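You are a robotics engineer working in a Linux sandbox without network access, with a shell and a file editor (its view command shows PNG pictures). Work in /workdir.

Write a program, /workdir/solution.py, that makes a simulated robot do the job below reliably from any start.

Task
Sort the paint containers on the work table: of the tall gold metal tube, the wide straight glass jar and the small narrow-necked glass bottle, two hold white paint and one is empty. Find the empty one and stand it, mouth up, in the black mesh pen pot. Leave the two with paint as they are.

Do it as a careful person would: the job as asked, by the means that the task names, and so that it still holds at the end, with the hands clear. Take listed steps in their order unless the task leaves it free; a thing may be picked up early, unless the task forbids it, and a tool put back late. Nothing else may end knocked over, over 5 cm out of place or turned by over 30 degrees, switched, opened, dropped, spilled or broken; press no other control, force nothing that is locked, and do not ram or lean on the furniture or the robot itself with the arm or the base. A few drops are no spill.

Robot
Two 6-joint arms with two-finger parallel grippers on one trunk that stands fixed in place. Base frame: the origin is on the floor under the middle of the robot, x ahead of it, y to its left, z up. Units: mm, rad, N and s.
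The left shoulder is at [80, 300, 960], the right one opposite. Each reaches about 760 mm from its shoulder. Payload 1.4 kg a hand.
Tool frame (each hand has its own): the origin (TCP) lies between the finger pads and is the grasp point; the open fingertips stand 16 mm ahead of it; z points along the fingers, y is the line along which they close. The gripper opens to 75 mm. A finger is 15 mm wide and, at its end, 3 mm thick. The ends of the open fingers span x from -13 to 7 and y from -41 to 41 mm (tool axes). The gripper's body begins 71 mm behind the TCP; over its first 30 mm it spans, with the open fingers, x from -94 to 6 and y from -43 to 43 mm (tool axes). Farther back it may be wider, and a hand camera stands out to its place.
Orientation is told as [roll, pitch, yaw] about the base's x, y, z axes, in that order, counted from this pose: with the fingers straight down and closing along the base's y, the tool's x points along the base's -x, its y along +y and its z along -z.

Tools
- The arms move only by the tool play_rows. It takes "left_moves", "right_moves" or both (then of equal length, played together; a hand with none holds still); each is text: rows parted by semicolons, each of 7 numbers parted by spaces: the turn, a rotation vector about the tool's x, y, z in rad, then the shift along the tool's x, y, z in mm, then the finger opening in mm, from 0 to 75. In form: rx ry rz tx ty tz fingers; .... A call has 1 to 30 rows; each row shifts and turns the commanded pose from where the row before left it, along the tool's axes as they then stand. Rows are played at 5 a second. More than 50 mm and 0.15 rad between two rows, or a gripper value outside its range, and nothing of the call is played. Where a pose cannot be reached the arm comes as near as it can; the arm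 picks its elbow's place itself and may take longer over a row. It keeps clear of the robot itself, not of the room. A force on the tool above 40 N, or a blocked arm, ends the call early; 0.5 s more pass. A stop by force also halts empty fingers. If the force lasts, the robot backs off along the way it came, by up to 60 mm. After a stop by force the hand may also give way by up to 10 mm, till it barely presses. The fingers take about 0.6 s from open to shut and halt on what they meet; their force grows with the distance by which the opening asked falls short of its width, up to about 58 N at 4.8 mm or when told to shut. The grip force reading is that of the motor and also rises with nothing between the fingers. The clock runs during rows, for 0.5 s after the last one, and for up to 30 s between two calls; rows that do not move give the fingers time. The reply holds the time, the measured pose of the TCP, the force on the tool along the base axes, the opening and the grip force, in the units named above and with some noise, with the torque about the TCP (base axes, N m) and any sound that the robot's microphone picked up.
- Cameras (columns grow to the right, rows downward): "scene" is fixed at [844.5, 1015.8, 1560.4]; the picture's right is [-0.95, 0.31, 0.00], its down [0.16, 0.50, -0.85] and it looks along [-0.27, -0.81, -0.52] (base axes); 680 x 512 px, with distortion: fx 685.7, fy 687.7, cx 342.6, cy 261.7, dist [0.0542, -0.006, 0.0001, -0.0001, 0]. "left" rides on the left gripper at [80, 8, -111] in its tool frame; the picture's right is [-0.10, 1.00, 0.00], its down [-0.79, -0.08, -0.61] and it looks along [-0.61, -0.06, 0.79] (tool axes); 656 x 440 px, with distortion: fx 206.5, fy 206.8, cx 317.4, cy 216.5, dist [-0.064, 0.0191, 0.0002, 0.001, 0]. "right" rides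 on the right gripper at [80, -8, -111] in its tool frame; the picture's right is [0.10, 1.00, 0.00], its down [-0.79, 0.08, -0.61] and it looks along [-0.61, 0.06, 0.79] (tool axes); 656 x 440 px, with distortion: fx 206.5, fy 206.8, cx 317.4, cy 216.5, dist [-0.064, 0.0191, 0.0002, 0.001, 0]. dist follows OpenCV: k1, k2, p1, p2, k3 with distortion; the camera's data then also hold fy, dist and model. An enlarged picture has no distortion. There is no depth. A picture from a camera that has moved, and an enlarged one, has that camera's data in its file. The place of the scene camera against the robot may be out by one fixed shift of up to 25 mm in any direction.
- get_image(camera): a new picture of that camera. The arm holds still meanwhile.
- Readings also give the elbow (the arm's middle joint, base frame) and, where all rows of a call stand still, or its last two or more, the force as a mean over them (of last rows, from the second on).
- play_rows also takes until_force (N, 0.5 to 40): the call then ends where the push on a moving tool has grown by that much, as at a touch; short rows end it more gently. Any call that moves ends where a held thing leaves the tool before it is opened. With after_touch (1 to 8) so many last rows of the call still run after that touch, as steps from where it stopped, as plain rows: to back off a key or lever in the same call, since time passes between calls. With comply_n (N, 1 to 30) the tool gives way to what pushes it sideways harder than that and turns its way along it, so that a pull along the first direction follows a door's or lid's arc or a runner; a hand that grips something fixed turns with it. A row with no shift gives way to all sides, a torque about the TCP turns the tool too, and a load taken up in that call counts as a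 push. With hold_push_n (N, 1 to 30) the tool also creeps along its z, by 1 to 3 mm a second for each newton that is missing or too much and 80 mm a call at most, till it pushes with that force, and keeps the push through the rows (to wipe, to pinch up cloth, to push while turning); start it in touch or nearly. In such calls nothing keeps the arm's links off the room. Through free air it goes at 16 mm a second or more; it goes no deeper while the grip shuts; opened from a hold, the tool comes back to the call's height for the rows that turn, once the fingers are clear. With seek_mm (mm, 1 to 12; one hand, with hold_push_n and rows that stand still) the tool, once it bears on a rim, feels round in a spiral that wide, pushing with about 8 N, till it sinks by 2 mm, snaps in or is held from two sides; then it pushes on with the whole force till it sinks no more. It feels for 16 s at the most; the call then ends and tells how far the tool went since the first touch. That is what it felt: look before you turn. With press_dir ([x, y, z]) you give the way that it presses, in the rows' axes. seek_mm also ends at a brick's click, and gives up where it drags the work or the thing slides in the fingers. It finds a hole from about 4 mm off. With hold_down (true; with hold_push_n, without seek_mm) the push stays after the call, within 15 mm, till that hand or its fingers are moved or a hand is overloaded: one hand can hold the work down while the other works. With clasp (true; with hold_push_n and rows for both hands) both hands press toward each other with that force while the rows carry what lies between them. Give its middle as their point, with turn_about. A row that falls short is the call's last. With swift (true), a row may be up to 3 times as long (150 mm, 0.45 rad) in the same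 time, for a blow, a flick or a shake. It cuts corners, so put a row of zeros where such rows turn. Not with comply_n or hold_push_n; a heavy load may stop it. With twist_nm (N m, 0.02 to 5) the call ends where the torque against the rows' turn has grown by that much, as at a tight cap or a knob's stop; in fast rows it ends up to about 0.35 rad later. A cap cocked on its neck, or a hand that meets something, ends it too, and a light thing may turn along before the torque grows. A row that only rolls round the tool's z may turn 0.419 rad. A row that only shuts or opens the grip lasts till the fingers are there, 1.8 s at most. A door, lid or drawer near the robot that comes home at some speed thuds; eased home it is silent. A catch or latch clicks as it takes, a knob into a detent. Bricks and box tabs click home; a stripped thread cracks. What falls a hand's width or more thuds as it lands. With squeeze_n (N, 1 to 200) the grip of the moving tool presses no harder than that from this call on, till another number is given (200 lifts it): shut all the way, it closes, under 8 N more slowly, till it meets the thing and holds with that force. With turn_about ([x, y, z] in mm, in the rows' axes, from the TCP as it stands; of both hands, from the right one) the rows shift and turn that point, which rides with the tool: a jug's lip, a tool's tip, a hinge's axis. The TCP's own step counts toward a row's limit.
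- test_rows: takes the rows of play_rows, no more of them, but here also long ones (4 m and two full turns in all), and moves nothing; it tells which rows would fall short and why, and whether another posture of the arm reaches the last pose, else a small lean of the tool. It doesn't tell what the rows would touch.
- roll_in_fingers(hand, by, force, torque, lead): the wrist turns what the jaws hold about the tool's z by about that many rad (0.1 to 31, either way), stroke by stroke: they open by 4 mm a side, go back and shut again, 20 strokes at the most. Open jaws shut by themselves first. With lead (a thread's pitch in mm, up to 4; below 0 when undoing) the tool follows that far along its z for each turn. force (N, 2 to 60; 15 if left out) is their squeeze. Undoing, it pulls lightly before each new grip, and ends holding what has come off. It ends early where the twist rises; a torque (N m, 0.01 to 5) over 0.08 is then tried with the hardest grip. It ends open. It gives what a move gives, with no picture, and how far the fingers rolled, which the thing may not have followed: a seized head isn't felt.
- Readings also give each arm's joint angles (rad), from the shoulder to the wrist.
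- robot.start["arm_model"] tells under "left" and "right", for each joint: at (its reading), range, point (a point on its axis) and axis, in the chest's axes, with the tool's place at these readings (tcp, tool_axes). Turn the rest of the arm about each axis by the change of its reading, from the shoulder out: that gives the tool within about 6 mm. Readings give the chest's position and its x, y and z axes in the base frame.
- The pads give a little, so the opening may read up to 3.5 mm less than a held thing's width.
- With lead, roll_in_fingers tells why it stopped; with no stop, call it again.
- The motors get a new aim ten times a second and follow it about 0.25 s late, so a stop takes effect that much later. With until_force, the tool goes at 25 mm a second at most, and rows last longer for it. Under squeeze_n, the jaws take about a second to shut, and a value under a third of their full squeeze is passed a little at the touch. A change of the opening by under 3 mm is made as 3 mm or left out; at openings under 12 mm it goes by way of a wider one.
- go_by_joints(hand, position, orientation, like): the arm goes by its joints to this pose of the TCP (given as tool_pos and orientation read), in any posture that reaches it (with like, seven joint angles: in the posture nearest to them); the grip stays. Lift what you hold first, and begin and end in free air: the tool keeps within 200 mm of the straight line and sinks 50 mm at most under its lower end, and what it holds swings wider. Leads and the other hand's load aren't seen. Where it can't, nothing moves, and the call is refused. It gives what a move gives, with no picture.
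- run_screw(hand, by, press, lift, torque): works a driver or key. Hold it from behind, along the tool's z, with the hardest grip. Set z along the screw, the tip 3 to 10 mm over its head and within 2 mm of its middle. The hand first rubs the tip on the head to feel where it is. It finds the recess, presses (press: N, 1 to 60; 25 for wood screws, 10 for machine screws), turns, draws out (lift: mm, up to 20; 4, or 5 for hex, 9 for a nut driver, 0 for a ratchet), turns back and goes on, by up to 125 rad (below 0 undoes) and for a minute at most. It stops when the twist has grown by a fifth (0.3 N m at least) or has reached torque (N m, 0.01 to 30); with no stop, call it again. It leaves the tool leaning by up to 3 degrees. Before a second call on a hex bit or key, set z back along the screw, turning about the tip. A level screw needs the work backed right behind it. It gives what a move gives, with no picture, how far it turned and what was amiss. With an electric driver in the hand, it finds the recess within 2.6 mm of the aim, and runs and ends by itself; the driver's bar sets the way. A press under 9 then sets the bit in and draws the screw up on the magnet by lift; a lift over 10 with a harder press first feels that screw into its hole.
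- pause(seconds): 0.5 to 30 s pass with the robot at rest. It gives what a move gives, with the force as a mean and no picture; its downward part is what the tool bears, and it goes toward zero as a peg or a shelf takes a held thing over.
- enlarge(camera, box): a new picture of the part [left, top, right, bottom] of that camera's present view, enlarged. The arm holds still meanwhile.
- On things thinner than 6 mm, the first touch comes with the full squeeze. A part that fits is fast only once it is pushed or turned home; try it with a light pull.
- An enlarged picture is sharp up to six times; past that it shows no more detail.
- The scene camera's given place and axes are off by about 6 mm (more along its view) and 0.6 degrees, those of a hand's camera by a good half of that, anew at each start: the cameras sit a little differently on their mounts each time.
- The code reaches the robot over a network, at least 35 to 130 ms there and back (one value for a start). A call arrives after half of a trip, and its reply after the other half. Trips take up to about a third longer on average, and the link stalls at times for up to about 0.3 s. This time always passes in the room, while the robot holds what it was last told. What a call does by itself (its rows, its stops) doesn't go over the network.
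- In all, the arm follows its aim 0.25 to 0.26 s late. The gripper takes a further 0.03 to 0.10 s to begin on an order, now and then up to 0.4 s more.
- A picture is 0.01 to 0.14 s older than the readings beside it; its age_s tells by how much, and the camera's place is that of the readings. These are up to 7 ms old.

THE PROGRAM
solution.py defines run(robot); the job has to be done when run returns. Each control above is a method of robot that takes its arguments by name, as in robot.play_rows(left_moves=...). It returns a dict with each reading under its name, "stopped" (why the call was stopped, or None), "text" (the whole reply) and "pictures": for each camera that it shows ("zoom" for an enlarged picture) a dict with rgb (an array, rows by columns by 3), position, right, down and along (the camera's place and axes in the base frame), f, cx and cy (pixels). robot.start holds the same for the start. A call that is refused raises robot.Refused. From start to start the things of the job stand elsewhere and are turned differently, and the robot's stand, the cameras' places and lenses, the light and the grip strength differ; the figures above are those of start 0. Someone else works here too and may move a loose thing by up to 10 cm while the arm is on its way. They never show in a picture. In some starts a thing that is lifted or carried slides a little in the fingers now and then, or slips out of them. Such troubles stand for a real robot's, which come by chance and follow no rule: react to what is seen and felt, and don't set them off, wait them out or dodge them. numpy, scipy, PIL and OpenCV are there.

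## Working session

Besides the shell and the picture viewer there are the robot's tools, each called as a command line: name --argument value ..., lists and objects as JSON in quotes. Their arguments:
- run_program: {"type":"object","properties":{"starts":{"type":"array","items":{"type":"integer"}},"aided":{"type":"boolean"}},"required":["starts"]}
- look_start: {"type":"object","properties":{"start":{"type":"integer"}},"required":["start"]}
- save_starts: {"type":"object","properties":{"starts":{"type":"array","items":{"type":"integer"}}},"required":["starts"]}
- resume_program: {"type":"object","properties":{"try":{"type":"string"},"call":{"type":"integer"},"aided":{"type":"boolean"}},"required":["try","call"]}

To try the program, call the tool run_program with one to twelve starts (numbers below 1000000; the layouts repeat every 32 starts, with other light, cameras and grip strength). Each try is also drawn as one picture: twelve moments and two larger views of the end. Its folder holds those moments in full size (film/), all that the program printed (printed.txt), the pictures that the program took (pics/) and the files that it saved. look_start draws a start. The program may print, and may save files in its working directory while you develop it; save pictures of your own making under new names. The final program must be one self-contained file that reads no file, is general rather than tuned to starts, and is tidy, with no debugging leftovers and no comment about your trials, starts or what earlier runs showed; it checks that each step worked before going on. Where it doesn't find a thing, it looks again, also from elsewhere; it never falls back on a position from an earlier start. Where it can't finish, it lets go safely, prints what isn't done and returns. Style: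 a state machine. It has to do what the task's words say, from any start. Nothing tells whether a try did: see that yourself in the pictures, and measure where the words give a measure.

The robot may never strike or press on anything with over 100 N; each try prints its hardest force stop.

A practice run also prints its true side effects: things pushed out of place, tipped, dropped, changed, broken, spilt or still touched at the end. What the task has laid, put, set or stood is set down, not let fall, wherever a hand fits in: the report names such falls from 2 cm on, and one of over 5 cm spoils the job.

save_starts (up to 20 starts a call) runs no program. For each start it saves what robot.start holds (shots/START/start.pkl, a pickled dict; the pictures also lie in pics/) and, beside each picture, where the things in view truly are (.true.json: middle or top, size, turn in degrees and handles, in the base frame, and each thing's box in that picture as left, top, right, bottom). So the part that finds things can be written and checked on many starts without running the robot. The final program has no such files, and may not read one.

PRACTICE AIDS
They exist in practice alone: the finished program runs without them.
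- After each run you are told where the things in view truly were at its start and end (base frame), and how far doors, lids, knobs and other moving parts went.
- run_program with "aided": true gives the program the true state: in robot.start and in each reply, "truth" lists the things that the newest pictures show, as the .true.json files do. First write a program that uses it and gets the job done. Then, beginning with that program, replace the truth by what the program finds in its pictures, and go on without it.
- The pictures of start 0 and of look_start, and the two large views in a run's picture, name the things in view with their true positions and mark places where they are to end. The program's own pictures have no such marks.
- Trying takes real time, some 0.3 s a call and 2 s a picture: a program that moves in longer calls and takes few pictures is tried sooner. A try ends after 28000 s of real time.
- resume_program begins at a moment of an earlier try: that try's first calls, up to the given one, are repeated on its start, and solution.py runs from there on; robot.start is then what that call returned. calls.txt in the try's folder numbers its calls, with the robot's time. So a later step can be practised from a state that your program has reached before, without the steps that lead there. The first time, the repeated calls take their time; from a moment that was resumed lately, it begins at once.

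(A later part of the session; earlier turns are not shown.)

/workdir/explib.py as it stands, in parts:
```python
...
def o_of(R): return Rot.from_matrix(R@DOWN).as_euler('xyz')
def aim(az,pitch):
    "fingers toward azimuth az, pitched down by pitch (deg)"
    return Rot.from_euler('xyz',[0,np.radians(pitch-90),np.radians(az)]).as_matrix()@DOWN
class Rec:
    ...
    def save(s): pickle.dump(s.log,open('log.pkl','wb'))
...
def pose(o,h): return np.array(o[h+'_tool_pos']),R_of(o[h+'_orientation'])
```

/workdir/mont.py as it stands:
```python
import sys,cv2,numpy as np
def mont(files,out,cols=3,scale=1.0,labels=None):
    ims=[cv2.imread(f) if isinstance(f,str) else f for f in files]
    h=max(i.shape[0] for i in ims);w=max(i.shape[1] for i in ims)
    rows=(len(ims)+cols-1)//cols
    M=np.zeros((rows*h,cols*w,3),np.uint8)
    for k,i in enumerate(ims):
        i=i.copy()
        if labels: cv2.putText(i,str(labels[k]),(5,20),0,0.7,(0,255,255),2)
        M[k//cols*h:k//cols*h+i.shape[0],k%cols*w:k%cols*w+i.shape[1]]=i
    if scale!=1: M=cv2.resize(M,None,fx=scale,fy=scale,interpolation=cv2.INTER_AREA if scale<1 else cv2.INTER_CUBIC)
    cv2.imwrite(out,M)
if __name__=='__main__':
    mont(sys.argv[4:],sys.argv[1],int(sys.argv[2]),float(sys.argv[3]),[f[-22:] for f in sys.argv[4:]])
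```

```bash
cd /workdir/runs/003_start0; ls . pics; cat calls.txt | cut -c1-200; grep -v '^right_\|^chest' printed.txt | head -75 | cut -c1-900
```

```text
.:
calls.txt
film
film.png
log.pkl
pics
printed.txt
solution.py

pics:
000_left.json
000_left.png
000_right.json
000_right.png
000_scene.json
000_scene.png
001_zoom.json
001_zoom.png
002_zoom.json
002_zoom.png
006_left.json
006_left.png
007_scene.json
007_scene.png
009_left.json
009_left.png
010_scene.json
010_scene.png
012_left.json
012_left.png
013_scene.json
013_scene.png
015_left.json
015_left.png
016_scene.json
016_scene.png
1 0.1 s enlarge
2 0.2 s enlarge
3 0.2 s test_rows
4 1.9 s play_rows
5 2.8 s go_by_joints
6 2.9 s get_image
7 3.0 s get_image
8 3.9 s go_by_joints
9 4.0 s get_image
10 4.1 s get_image
11 5.0 s go_by_joints
12 5.1 s get_image
13 5.2 s get_image
14 6.2 s go_by_joints
15 6.3 s get_image
16 6.4 s get_image
2.46 times; it has an f, cx and cy of its own
{'position': array([ 844.5, 1015.8, 1560.4]), 'right': array([-0.95 ,  0.314,  0.   ]), 'down': array([ 0.164,  0.496, -0.853]), 'along': array([-0.268, -0.809, -0.523]), 'f': 1684.2, 'cx': 517.8, 'cy': 150.9, 'age_s': 0.098, 'rgb': (513, 680, 3)}
{'position': array([ 844.5, 1015.8, 1560.4]), 'right': array([-0.95 ,  0.314,  0.   ]), 'down': array([ 0.164,  0.496, -0.853]), 'along': array([-0.268, -0.809, -0.523]), 'f': 2364.4, 'cx': 331.6, 'cy': 656.3, 'age_s': 0.121, 'rgb': (513, 680, 3)}
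{'stopped': None, 'text': 'left hand would fall short: row 1, 2 (row 1: joint 4 at its end (1 is at the shoulder); short by 82.0 mm and 0.0 rad; no clear posture reaches the last pose from here)', 'left hand would fall short': 'row 1, 2 (row 1: joint 4 at its end (1 is at the shoulder); short by 82.0 mm and 0.0 rad; no clear posture reaches the last pose from here)', 'truth': [{'name': 'metal tube vase', 'centre': [702.0, 143.0, 865.0], 'size': [50.0, 50.0, 210.0], 'yaw': 58.0, 'tilt': 0, 'foot_top_z': [760.0, 970.0]}, {'name': 'pen pot', 'centre': [653.0, 15.0, 809.0], 'size': [80.0, 80.0, 98.0], 'yaw': 17.0, 'tilt': 0, 'foot_top_z': [760.0, 858.0]}, {'name': 'bud vase', 'centre': [551.0, -195.0, 835.0], 'size': [69.0, 69.0, 150.0], 'yaw': 14.0, 'tilt': 0, 'foot_top_z': [760.0, 910.0]}, {'name': 'small cylinder vase', 'centre': [502.0, 331.0, 837.0], 'size': [84.0, 84.0, 155.0], 'yaw': 
time: 1.9
left_tool_pos: [351.5, 302.0, 1013.0]
left_orientation: [-0.009, 0.047, -0.004]
left_ft_force: [-0.3, -1.0, -3.4]
left_ft_torque: [0.03, -0.04, -0.02]
left_opening: 75.0
left_grip_force: 0.1
left_joint angles: [-0.01, 0.298, 0.0, 1.36, 1.531, 1.562, -0.014]
left_elbow: [156.9, 301.0, 1212.1]
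left hand out of reach, approached as far as the arm can: row 5 (row 5: joint 4 at its end (1 is at the shoulder); short by 19.0 mm and 0.0 rad)
right hand out of reach, approached as far as the arm can: row 5 (row 5: joint 4 at its end (1 is at the shoulder); short by 12.0 mm and 0.0 rad)
left joints allow a turn about the tool's z of: [2.094, -2.094]
right joints allow a turn about the tool's z of: [2.094, -2.094]
(450, 200, 1080) [-0.    -0.524 -0.349] 
 time: 2.8
left_tool_pos: [451.1, 200.3, 1073.0]
left_orientation: [0.0, -0.506, -0.346]
left_ft_force: [3.1, -0.4, 0.2]
left_ft_torque: [0.02, 0.0, -0.02]
left_opening: 75.0
left_grip_force: 0.0
left_joint angles: [0.237, 0.271, 0.0, 1.175, 1.192, 1.518, -0.094]
left_elbow: [148.0, 278.9, 1213.8]
['stopped', 'text', 'taken', 'truth', 'pictures']
(520, 200, 1080) [-0.    -0.873 -0.349] 
 time: 3.9
left_tool_pos: [521.1, 198.9, 1076.4]
left_orientation: [-0.005, -0.857, -0.337]
left_ft_force: [3.6, -2.2, 2.4]
left_ft_torque: [0.04, 0.06, 0.05]
left_opening: 75.0
left_grip_force: 0.1
left_joint angles: [0.182, 0.202, 0.0, 1.415, 0.674, 1.449, -0.101]
left_elbow: [132.1, 287.2, 1219.0]
['stopped', 'text', 'taken', 'truth', 'pictures']
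(600, 180, 1080) [ 0.    -1.134 -0.262] 
 time: 5.0
left_tool_pos: [598.5, 182.6, 1087.3]
left_orientation: [0.002, -1.14, -0.265]
left_ft_force: [0.6, 0.2, 2.7]
left_ft_torque: [0.05, 0.13, 0.0]
left_opening: 75.0
left_grip_force: 0.0
left_joint angles: [0.199, 0.305, 0.0, 1.442, 0.255, 1.513, -0.028]
left_elbow: [157.9, 280.0, 1211.9]
['stopped', 'text', 'taken', 'truth', 'pictures']
(650, 160, 1050) [ 0.    -1.484 -0.262] 
 time: 6.2
left_tool_pos: [650.0, 161.6, 1055.4]
left_orientation: [0.019, -1.489, -0.283]
left_ft_force: [-1.1, 0.4, 0.7]
left_ft_torque: [0.06, 0.06, -0.07]
left_opening: 75.0
left_grip_force: 0.1
left_joint angles: [0.218, 0.435, 0.0, 1.702, -0.483, 1.527, -0.005]
left_elbow: [187.9, 270.9, 1198.9]
['stopped', 'text', 'taken', 'truth', 'pictures']
Traceback (most recent call last):
  File "solution.py", line 35, in run
    o=r.go_by_joints(hand='left',position=list(p),orientation=list(o_of(aim(az,pt)))); print(p,o_of(aim(az,pt)),'\n',o['text'])
  File "solution.py", line 15, in g
    o=f(**k); s.log.append((n,k,o))
```

```bash
cd /workdir; P=runs/003_start0/pics; python3 mont.py v/a.png 3 1 $P/001_zoom.png $P/002_zoom.png $P/006_left.png $P/009_left.png $P/012_left.png $P/015_left.png $P/007_scene.png $P/013_scene.png $P/016_scene.png
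```

```text
(no output)
```

View /workdir/v/a.png

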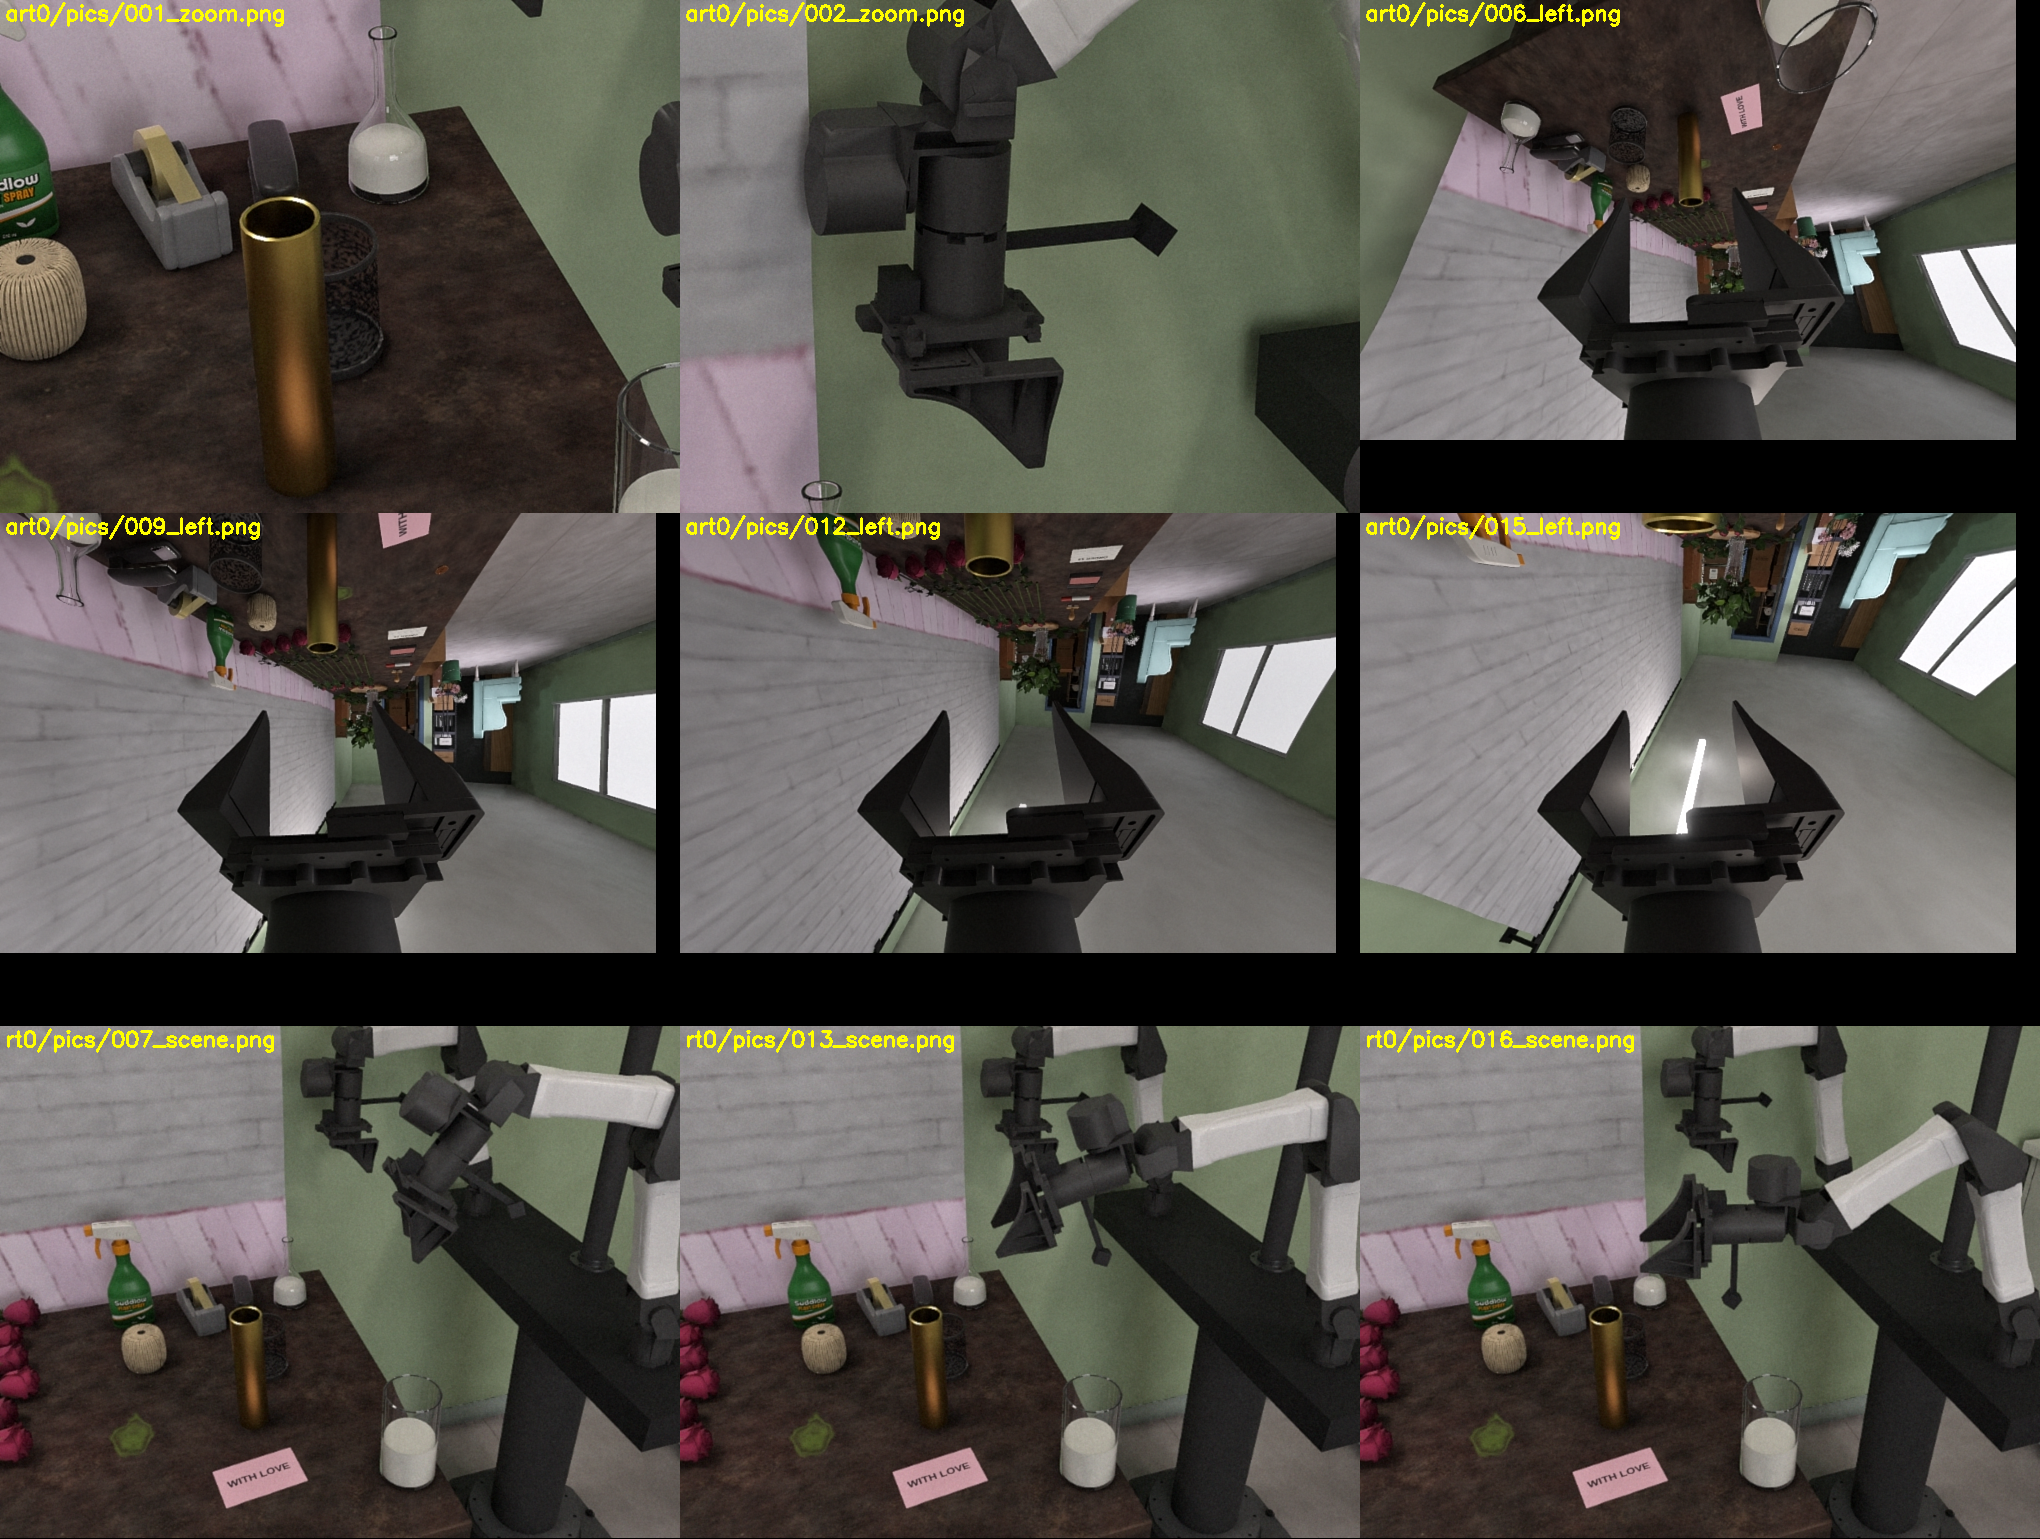

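```bash
cd /workdir; cat > an2.py <<'E'
from explib import *
L=pickle.load(open('runs/003_start0/log.pkl','rb'))
o=L[5][2];pic=L[6][2]['pictures']['left'];p,R=pose(o,'left')
C=np.c_[pic['right'],pic['down'],pic['along']]
c=R.T@(pic['position']-p);Ct=R.T@C
print(c,'\n',Ct.T)
K=np.array([[pic['f'],0,pic['cx']],[0,pic['fy'],pic['cy']],[0,0,1]])
def ray(u,v):
    x=cv2.undistortPoints(np.array([[[u,v]]],float),K,pic['dist']).ravel();return Ct@np.r_[x,1]
for n,uv,ax,val in [('tipL',(265,198),2,16),('tipR',(378,190),2,16),('baseL',(179,297),0,12),('baseR',(483,299),0,12),('baseL',(179,297),2,-60),('baseR',(483,299),2,-60),('bar',(330,297),2,-60),('bodyL',(222,345),0,6),('bodyR',(443,362),0,6)]:
    d=ray(*uv);print(n,c+d*(val-c[ax])/d[ax])
# overlay grid of tool points on the scene zoom
z=L[2][2]['pictures']['zoom'];p,R=pose(L[0][2],'right')
im=cv2.resize(z['rgb'][...,::-1],None,fx=2,fy=2);im=np.clip(im*1.8,0,255).astype(np.uint8)
def pr(P):
    q=np.c_[z['right'],z['down'],z['along']].T@(p+R@np.array(P,float)-z['position']);return tuple(int(2*v) for v in (z['f']*q[0]/q[2]+z['cx'],z['f']*q[1]/q[2]+z['cy']))
for x in range(-140,101,20):
    for zz in range(-240,21,20): cv2.circle(im,pr((x,0,zz)),2,(0,255,255) if x and zz else (0,0,255),-1)
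for P in [(80,-8,-111),(7,39,16),(-13,39,16),(12,70,-60)]: cv2.circle(im,pr(P),4,(255,0,255),-1)
cv2.imwrite('v/a.png',im)
E
python3 an2.py
```

```text
[  80.375    7.461 -110.961] 
 [[-0.099  0.995  0.001]
 [-0.786 -0.077 -0.613]
 [-0.61  -0.061  0.79 ]]
tipL [  3.083 -38.866  16.   ]
tipR [ 1.796 42.84  16.   ]
baseL [ 12.    -54.989 -67.784]
baseR [ 12.     56.867 -74.975]
baseL [ -0.326 -66.247 -60.   ]
baseR [-16.452  77.426 -60.   ]
bar [ -5.492   4.615 -60.   ]
bodyL [  6.    -33.449 -83.457]
bodyR [  6.     37.953 -90.702]
```

View /workdir/v/a.png

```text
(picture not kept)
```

```bash
cd /workdir; cat > e2.py <<'E'
def show(t,o,h='left'): print(t,o['time'],o[h+'_tool_pos'],o[h+'_orientation'],o[h+'_ft_force'],o[h+'_joint angles'],o['stopped'],[l for l in o['text'].split('\n') if 'reach' in l])
def zoom(r,cam,pic,P,half):
    q=np.c_[pic['right'],pic['down'],pic['along']].T@(np.array(P,float)-pic['position'])
    x=q[:2]/q[2];r2=x@x;x=x*(1+pic['dist'][0]*r2+pic['dist'][1]*r2*r2)
    u=pic['f']*x[0]+pic['cx'];v=pic['f']*x[1]+pic['cy'];h=pic['f']*half/q[2]
    try: return r.enlarge(camera=cam,box=[int(u-h*1.3),int(v-h),int(u+h*1.3),int(v+h)])
    except r.Refused as e: print('refused',e,u,v,h)
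def run(robot):
    r=Rec(robot)
    try:
        o=r.play_rows(left_moves='0 0 0 0 0 -25 75;'*3+'0 0 0 0 0 -25 75',right_moves='0 0 0 0 0 -25 75;'*3+'0 0 0 0 0 -25 75'); show('up',o)
        for h,s in (('left',1),('right',-1)):
            o=r.go_by_joints(hand=h,position=[420,230*s,1080],orientation=list(o_of(aim(-30*s,62)))); show('look',o,h)
        T={t['name']:t for t in r.start['truth']}
        for cam in ('scene','left','right'):
            pic=r.get_image(camera=cam)['pictures'][cam]
            zoom(r,cam,pic,(600,30,820),260)
            zoom(r,cam,pic,T['metal tube vase']['centre'],140)
            zoom(r,cam,pic,T['pen pot']['centre'],110)
        if T['pen pot']['centre'][0]==653:
            o=r.go_by_joints(hand='left',position=[700,250,1100],orientation=list(o_of(aim(-5,10)))); show('far',o)
            for i in range(3): show('zero',r.play_rows(left_moves='0 0 0 0 0 0 75'))
            for d in ['3 0 0','-3 0 0','0 3 0','0 -3 0','0 0 3','0 0 -3']:
                for i in range(5): show(d,r.play_rows(left_moves='0 0 0 %s 75'%d))
            for i in range(5): show('out',r.play_rows(left_moves='0 0 0 0 0 25 75'))
            for i in range(3): show('back',r.play_rows(left_moves='0 0 0 0 0 -25 75'))
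    finally: r.save()
E
cat explib.py e2.py > solution.py
```

```text
(no output)
```

run_program --starts '[0,5,23]' --aided true

```text
start 0: the program ran to its end; ended at 39 s after 57 calls; force stops 0; side effects: none; picture: runs/004_start0/film.png
truly, at the start (base frame, mm): metal tube vase middle [702.0, 143.0, 865.0], turned 58.0 degrees; pen pot middle [653.0, 15.0, 809.0], turned 17.0 degrees; bud vase middle [551.0, -195.0, 835.0], turned 14.0 degrees; small cylinder vase middle [502.0, 331.0, 837.0], turned 0.0 degrees; stapler arm middle [650.0, -201.0, 801.0], turned to -0.0 degrees (shut 0.0, open 9.0); stapler middle [650.0, -200.0, 776.0], turned -96.0 degrees; message card middle [720.0, 270.0, 760.0], its own corners [[779.0, 314.0, 760.0], [653.0, 301.0, 760.0], [661.0, 226.0, 760.0], [787.0, 239.0, 760.0]], 100% lying open; tape dispenser middle [740.0, -200.0, 796.0], turned -80.0 degrees
truly, at the end (base frame, mm): metal tube vase middle [702.0, 143.0, 865.0], turned 58.0 degrees; pen pot middle [653.0, 15.0, 809.0], turned 17.0 degrees; bud vase middle [551.0, -195.0, 835.0], turned 14.0 degrees; small cylinder vase middle [502.0, 331.0, 837.0], turned 0.0 degrees; message card middle [720.0, 270.0, 760.0], its own corners [[779.0, 314.0, 760.0], [653.0, 301.0, 760.0], [661.0, 226.0, 760.0], [787.0, 239.0, 760.0]], 100% lying open; stapler arm middle [650.0, -201.0, 801.0], turned to -0.0 degrees (shut 0.0, open 9.0); coin middle [880.0, 360.0, 761.0], turned -90.0 degrees; stapler middle [650.0, -200.0, 776.0], turned -96.0 degrees; tape dispenser middle [740.0, -200.0, 796.0], turned -80.0 degrees
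truly, parts that move: stapler arm turns from 0 (shut) to 9 (open) degrees: -0 at the start, -0 to -0 on the way, -0 at the end
, 0.578, 0.0, 1.216, -0.063, 1.553, -0.005] None []
0 0 3 26.2 [707.2, 249.6, 1102.0] [0.012, -1.407, -0.105] [-5.9, 1.0, -2.3] [0.073, 0.592, 0.0, 1.199, -0.056, 1.553, -0.005] None []
0 0 3 27.0 [710.4, 249.3, 1102.1] [0.012, -1.409, -0.105] [-8.2, 1.7, -2.5] [0.073, 0.606, 0.0, 1.176, -0.049, 1.553, -0.005] None []
0 0 3 27.8 [713.5, 249.0, 1101.5] [0.012, -1.409, -0.105] [-6.6, 0.8, -1.7] [0.073, 0.621, 0.0, 1.154, -0.042, 1.553, -0.005] None []
0 0 -3 28.6 [713.1, 249.0, 1101.6] [0.012, -1.409, -0.105] [1.2, 0.0, 1.0] [0.073, 0.618, 0.0, 1.159, -0.044, 1.553, -0.005] None []
0 0 -3 29.4 [711.8, 249.1, 1095.7] [0.01, -1.396, -0.103] [5.4, -0.1, 0.8] [0.073, 0.616, 0.0, 1.175, -0.045, 1.553, -0.005] None []
0 0 -3 30.1 [708.3, 249.3, 1091.2] [0.009, -1.384, -0.099] [6.6, -1.3, 1.6] [0.073, 0.606, 0.0, 1.199, -0.047, 1.553, -0.005] None []
0 0 -3 30.9 [706.1, 249.3, 1092.5] [0.009, -1.386, -0.101] [6.7, 0.0, 1.1] [0.075, 0.595, 0.0, 1.21, -0.049, 1.555, -0.005] None []
0 0 -3 31.7 [702.8, 249.5, 1092.7] [0.009, -1.382, -0.1] [8.9, -0.1, 2.1] [0.075, 0.581, 0.0, 1.23, -0.052, 1.555, -0.005] None []
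out 32.7 [723.5, 248.8, 1102.0] [0.014, -1.412, -0.105] [-7.1, 0.2, -2.6] [0.073, 0.667, 0.0, 1.079, -0.016, 1.555, -0.005] None []
out 33.5 [747.6, 247.2, 1096.9] [0.012, -1.406, -0.103] [-8.6, 0.5, -1.8] [0.073, 0.806, 0.0, 0.859, 0.07, 1.555, -0.005] None []
out 34.3 [772.4, 244.6, 1078.5] [0.009, -1.375, -0.099] [-2.6, 0.6, -0.8] [0.073, 1.021, 0.0, 0.508, 0.237, 1.555, -0.005] None []
out 35.1 [779.6, 244.0, 1066.1] [0.007, -1.359, -0.098] [5.4, 0.6, 0.1] [0.075, 1.138, 0.0, 0.314, 0.33, 1.555, -0.005] None ['left hand out of reach, approached as far as the arm can: row 1 (row 1: the arm is stretched; short by 19.0 mm and 0.0 rad)']
out 36.4 [779.1, 244.5, 1045.9] [0.004, -1.314, -0.094] [4.1, -0.9, 0.0] [0.073, 1.162, 0.0, 0.307, 0.358, 1.553, -0.005] stopped in row 1 (left hand): the arm was blocked; the commanded pose is now the measured one ['left hand out of reach, approached as far as the arm can: row 1 (row 1: the arm is stretched; short by 25.0 mm and 0.0 rad)']
back 37.2 [757.3, 246.2, 1059.3] [0.005, -1.344, -0.096] [13.0, -1.3, 2.8] [0.073, 0.887, 0.0, 0.81, 0.101, 1.553, -0.005] None []
back 38.0 [733.3, 249.3, 1065.9] [0.007, -1.353, -0.096] [8.5, -1.0, 1.8] [0.072, 0.74, 0.0, 1.049, 0.002, 1.553, -0.005] None []
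back 38.8 [708.7, 250.8, 1075.3] [0.009, -1.363, -0.098] [4.0, -1.3, 0.4] [0.072, 0.616, 0.0, 1.225, -0.063, 1.553, -0.005] None []

start 5: the program ran to its end; ended at 4 s after 15 calls; force stops 0; side effects: none; picture: runs/004_start5/film.png
truly, at the start (base frame, mm): metal tube vase middle [696.0, -5.0, 865.0], turned 80.0 degrees; pen pot middle [702.0, -103.0, 809.0], turned -80.0 degrees; bud vase middle [530.0, -44.0, 835.0], turned -166.0 degrees; small cylinder vase middle [533.0, 67.0, 837.0], turned 175.0 degrees; stapler arm middle [650.0, -251.0, 801.0], turned to -0.0 degrees (shut 0.0, open 9.0); stapler middle [650.0, -250.0, 776.0], turned -96.0 degrees; message card middle [720.0, 220.0, 760.0], its own corners [[779.0, 264.0, 760.0], [653.0, 251.0, 760.0], [661.0, 176.0, 760.0], [787.0, 189.0, 760.0]], 100% lying open; tape dispenser middle [740.0, -250.0, 796.0], turned -80.0 degrees
truly, at the end (base frame, mm): metal tube vase middle [696.0, -5.0, 865.0], turned 80.0 degrees; pen pot middle [702.0, -103.0, 809.0], turned -80.0 degrees; bud vase middle [530.0, -44.0, 835.0], turned -166.0 degrees; small cylinder vase middle [533.0, 67.0, 837.0], turned 175.0 degrees; stapler arm middle [650.0, -251.0, 801.0], turned to -0.0 degrees (shut 0.0, open 9.0); stapler middle [650.0, -250.0, 776.0], turned -96.0 degrees; tape dispenser middle [740.0, -250.0, 796.0], turned -80.0 degrees; message card middle [720.0, 220.0, 760.0], its own corners [[779.0, 264.0, 760.0], [653.0, 251.0, 760.0], [661.0, 176.0, 760.0], [787.0, 189.0, 760.0]], 100% lying open
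truly, parts that move: stapler arm turns from 0 (shut) to 9 (open) degrees: -0 at the start, -0 to -0 on the way, -0 at the end
up 1.4 [397.2, 299.6, 980.4] [0.007, 0.009, -0.01] [-2.1, 0.4, -2.0] [0.005, 0.438, 0.0, 1.29, 1.424, 1.578, -0.005] None []
look 2.4 [419.1, 230.9, 1080.4] [0.002, -0.487, -0.518] [-4.3, 0.9, -3.5] [0.154, 0.159, 0.0, 1.272, 1.251, 1.405, -0.326] None []
look 3.3 [419.4, -231.1, 1080.4] [-0.002, -0.487, 0.513] [3.9, 1.4, 3.8] [0.152, 0.161, 0.0, 1.269, 1.251, 1.407, -0.323] None []
refused 645 is not a number from 0 to 512 365.84108356678524 430.8782464175157 214.78079346830836
refused 531 is not a number from 0 to 512 279.6760349880185 410.77250628558744 120.90926010543178

start 23: the program ran to its end; ended at 4 s after 15 calls; force stops 0; side effects: none; picture: runs/004_start23/film.png
truly, at the start (base frame, mm): metal tube vase middle [563.0, 170.0, 865.0], turned 170.0 degrees; pen pot middle [760.0, 27.0, 809.0], turned -125.0 degrees; bud vase middle [573.0, 47.0, 835.0], turned 19.0 degrees; small cylinder vase middle [602.0, 378.0, 837.0], turned 160.0 degrees; stapler arm middle [700.0, -201.0, 801.0], turned to -0.0 degrees (shut 0.0, open 9.0); stapler middle [700.0, -200.0, 776.0], turned -96.0 degrees; message card middle [770.0, 270.0, 760.0], its own corners [[829.0, 314.0, 760.0], [703.0, 301.0, 760.0], [711.0, 226.0, 760.0], [837.0, 239.0, 760.0]], 100% lying open; tape dispenser middle [790.0, -200.0, 796.0], turned -80.0 degrees
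truly, at the end (base frame, mm): metal tube vase middle [563.0, 170.0, 865.0], turned 170.0 degrees; pen pot middle [760.0, 27.0, 809.0], turned -125.0 degrees; bud vase middle [573.0, 47.0, 835.0], turned 19.0 degrees; small cylinder vase middle [602.0, 378.0, 837.0], turned 160.0 degrees; stapler arm middle [700.0, -201.0, 801.0], turned to -0.0 degrees (shut 0.0, open 9.0); stapler middle [700.0, -200.0, 776.0], turned -96.0 degrees
truly, parts that move: stapler arm turns from 0 (shut) to 9 (open) degrees: -0 at the start, -0 to -0 on the way, -0 at the end
up 1.4 [397.1, 303.1, 979.5] [0.007, 0.007, -0.002] [-3.3, 1.2, -3.4] [-0.005, 0.435, 0.0, 1.295, 1.417, 1.58, -0.007] None []
look 2.3 [419.4, 231.4, 1082.9] [0.009, -0.49, -0.52] [-3.1, 0.7, -1.8] [0.154, 0.159, 0.0, 1.264, 1.253, 1.408, -0.326] None []
look 3.2 [418.9, -230.2, 1079.5] [0.004, -0.49, 0.517] [0.4, -1.2, 0.8] [0.152, 0.155, 0.0, 1.281, 1.244, 1.398, -0.325] None []
```

```bash
cd /workdir; sed -n 4,32p runs/004_start0/printed.txt | cut -c1-130; python3 mont.py v/a.png 3 0.9 $(ls runs/004_start0/pics/*zoom.png)
```

```text
far 5.6 [697.4, 247.6, 1111.0] [0.033, -1.407, -0.129] [-6.0, 0.0, -0.1] [0.079, 0.548, 0.0, 1.23, -0.045, 1.553, -0.009] None []
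zero 6.3 [697.7, 247.5, 1107.6] [0.016, -1.405, -0.11] [-0.4, -0.2, 0.4] [0.079, 0.55, 0.0, 1.239, -0.052, 1.555, -0.005] None []
zero 7.2 [697.8, 247.5, 1107.5] [0.016, -1.405, -0.11] [-2.1, 0.1, 1.9] [0.079, 0.55, 0.0, 1.239, -0.052, 1.555, -0.005] None []
zero 8.0 [697.8, 247.5, 1107.5] [0.016, -1.405, -0.11] [-1.2, 0.3, 1.4] [0.079, 0.55, 0.0, 1.239, -0.052, 1.555, -0.005] None []
3 0 0 8.8 [697.8, 247.8, 1105.0] [0.016, -1.405, -0.11] [0.3, -0.1, 1.2] [0.079, 0.55, 0.0, 1.25, -0.063, 1.555, -0.005] None []
3 0 0 9.5 [697.7, 247.8, 1103.1] [0.016, -1.407, -0.11] [1.6, -0.5, 2.4] [0.079, 0.55, 0.0, 1.26, -0.073, 1.555, -0.005] None []
3 0 0 10.3 [696.9, 247.9, 1096.4] [0.014, -1.4, -0.108] [-3.6, 0.1, -1.1] [0.079, 0.548, 0.0, 1.281, -0.089, 1.555, -0.005] None [
3 0 0 11.1 [696.9, 248.1, 1093.7] [0.014, -1.401, -0.108] [1.5, -0.1, 1.5] [0.079, 0.548, 0.0, 1.297, -0.105, 1.555, -0.005] None 
3 0 0 11.9 [696.2, 248.1, 1090.0] [0.014, -1.4, -0.108] [4.6, -0.6, 1.8] [0.077, 0.546, 0.0, 1.309, -0.115, 1.555, -0.005] None []
-3 0 0 12.7 [696.4, 248.1, 1089.9] [0.014, -1.4, -0.108] [-4.3, -0.1, -1.6] [0.077, 0.548, 0.0, 1.307, -0.113, 1.555, -0.005] None
-3 0 0 13.4 [696.9, 247.9, 1092.4] [0.014, -1.401, -0.108] [-4.6, -0.7, -2.2] [0.079, 0.548, 0.0, 1.299, -0.106, 1.555, -0.005] No
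-3 0 0 14.2 [697.4, 247.7, 1096.1] [0.014, -1.405, -0.108] [-5.5, -0.6, -1.5] [0.079, 0.548, 0.0, 1.286, -0.098, 1.555, -0.005] No
-3 0 0 15.1 [697.8, 247.8, 1099.8] [0.014, -1.407, -0.108] [-5.5, 0.1, -1.7] [0.079, 0.55, 0.0, 1.272, -0.086, 1.555, -0.005] None
-3 0 0 15.9 [697.8, 247.7, 1103.7] [0.016, -1.407, -0.108] [-6.0, 1.0, -2.0] [0.079, 0.55, 0.0, 1.257, -0.072, 1.555, -0.005] None
0 3 0 16.7 [698.2, 250.3, 1103.8] [0.016, -1.407, -0.106] [-3.3, 0.7, -1.5] [0.073, 0.55, 0.0, 1.255, -0.072, 1.553, -0.005] None 
0 3 0 17.5 [698.5, 253.8, 1103.8] [0.014, -1.407, -0.101] [-3.4, -0.3, -1.9] [0.068, 0.55, 0.0, 1.255, -0.072, 1.552, -0.005] None
0 3 0 18.3 [698.8, 257.0, 1103.8] [0.008, -1.407, -0.096] [-3.8, 0.5, -0.9] [0.061, 0.55, 0.0, 1.255, -0.072, 1.546, -0.005] None 
0 3 0 19.1 [699.1, 260.3, 1104.0] [0.005, -1.407, -0.091] [-3.4, -0.2, -1.8] [0.054, 0.55, 0.0, 1.255, -0.072, 1.541, -0.005] None
0 3 0 19.9 [699.3, 262.8, 1104.0] [0.002, -1.406, -0.087] [-6.6, 0.2, -3.0] [0.049, 0.552, 0.0, 1.253, -0.07, 1.534, -0.007] None 
0 -3 0 20.6 [699.4, 261.9, 1104.3] [0.0, -1.408, -0.087] [-4.1, 1.2, -1.2] [0.051, 0.552, 0.0, 1.253, -0.07, 1.536, -0.005] None [
0 -3 0 21.5 [699.1, 260.2, 1104.4] [0.0, -1.408, -0.089] [-5.2, 0.7, -1.0] [0.054, 0.552, 0.0, 1.251, -0.07, 1.538, -0.005] None [
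0 -3 0 22.2 [699.2, 257.2, 1104.2] [0.003, -1.407, -0.092] [-4.6, 0.7, -0.7] [0.059, 0.552, 0.0, 1.251, -0.07, 1.541, -0.005] None
0 -3 0 23.0 [698.8, 253.9, 1104.2] [0.009, -1.407, -0.098] [-1.8, 0.8, -2.1] [0.066, 0.552, 0.0, 1.251, -0.07, 1.548, -0.005] None
0 -3 0 23.8 [699.1, 250.2, 1104.1] [0.012, -1.407, -0.103] [-5.8, 1.2, -1.6] [0.073, 0.553, 0.0, 1.25, -0.068, 1.553, -0.005] None
0 0 3 24.6 [701.2, 250.1, 1103.5] [0.014, -1.409, -0.104] [-5.2, 1.3, -2.1] [0.073, 0.564, 0.0, 1.237, -0.068, 1.553, -0.005] None
0 0 3 25.4 [704.6, 249.7, 1102.4] [0.012, -1.409, -0.105] [-5.9, 0.0, -1.8] [0.073, 0.578, 0.0, 1.216, -0.063, 1.553, -0.005] None
0 0 3 26.2 [707.2, 249.6, 1102.0] [0.012, -1.407, -0.105] [-5.9, 1.0, -2.3] [0.073, 0.592, 0.0, 1.199, -0.056, 1.553, -0.005] None
0 0 3 27.0 [710.4, 249.3, 1102.1] [0.012, -1.409, -0.105] [-8.2, 1.7, -2.5] [0.073, 0.606, 0.0, 1.176, -0.049, 1.553, -0.005] None
0 0 3 27.8 [713.5, 249.0, 1101.5] [0.012, -1.409, -0.105] [-6.6, 0.8, -1.7] [0.073, 0.621, 0.0, 1.154, -0.042, 1.553, -0.005] None
```

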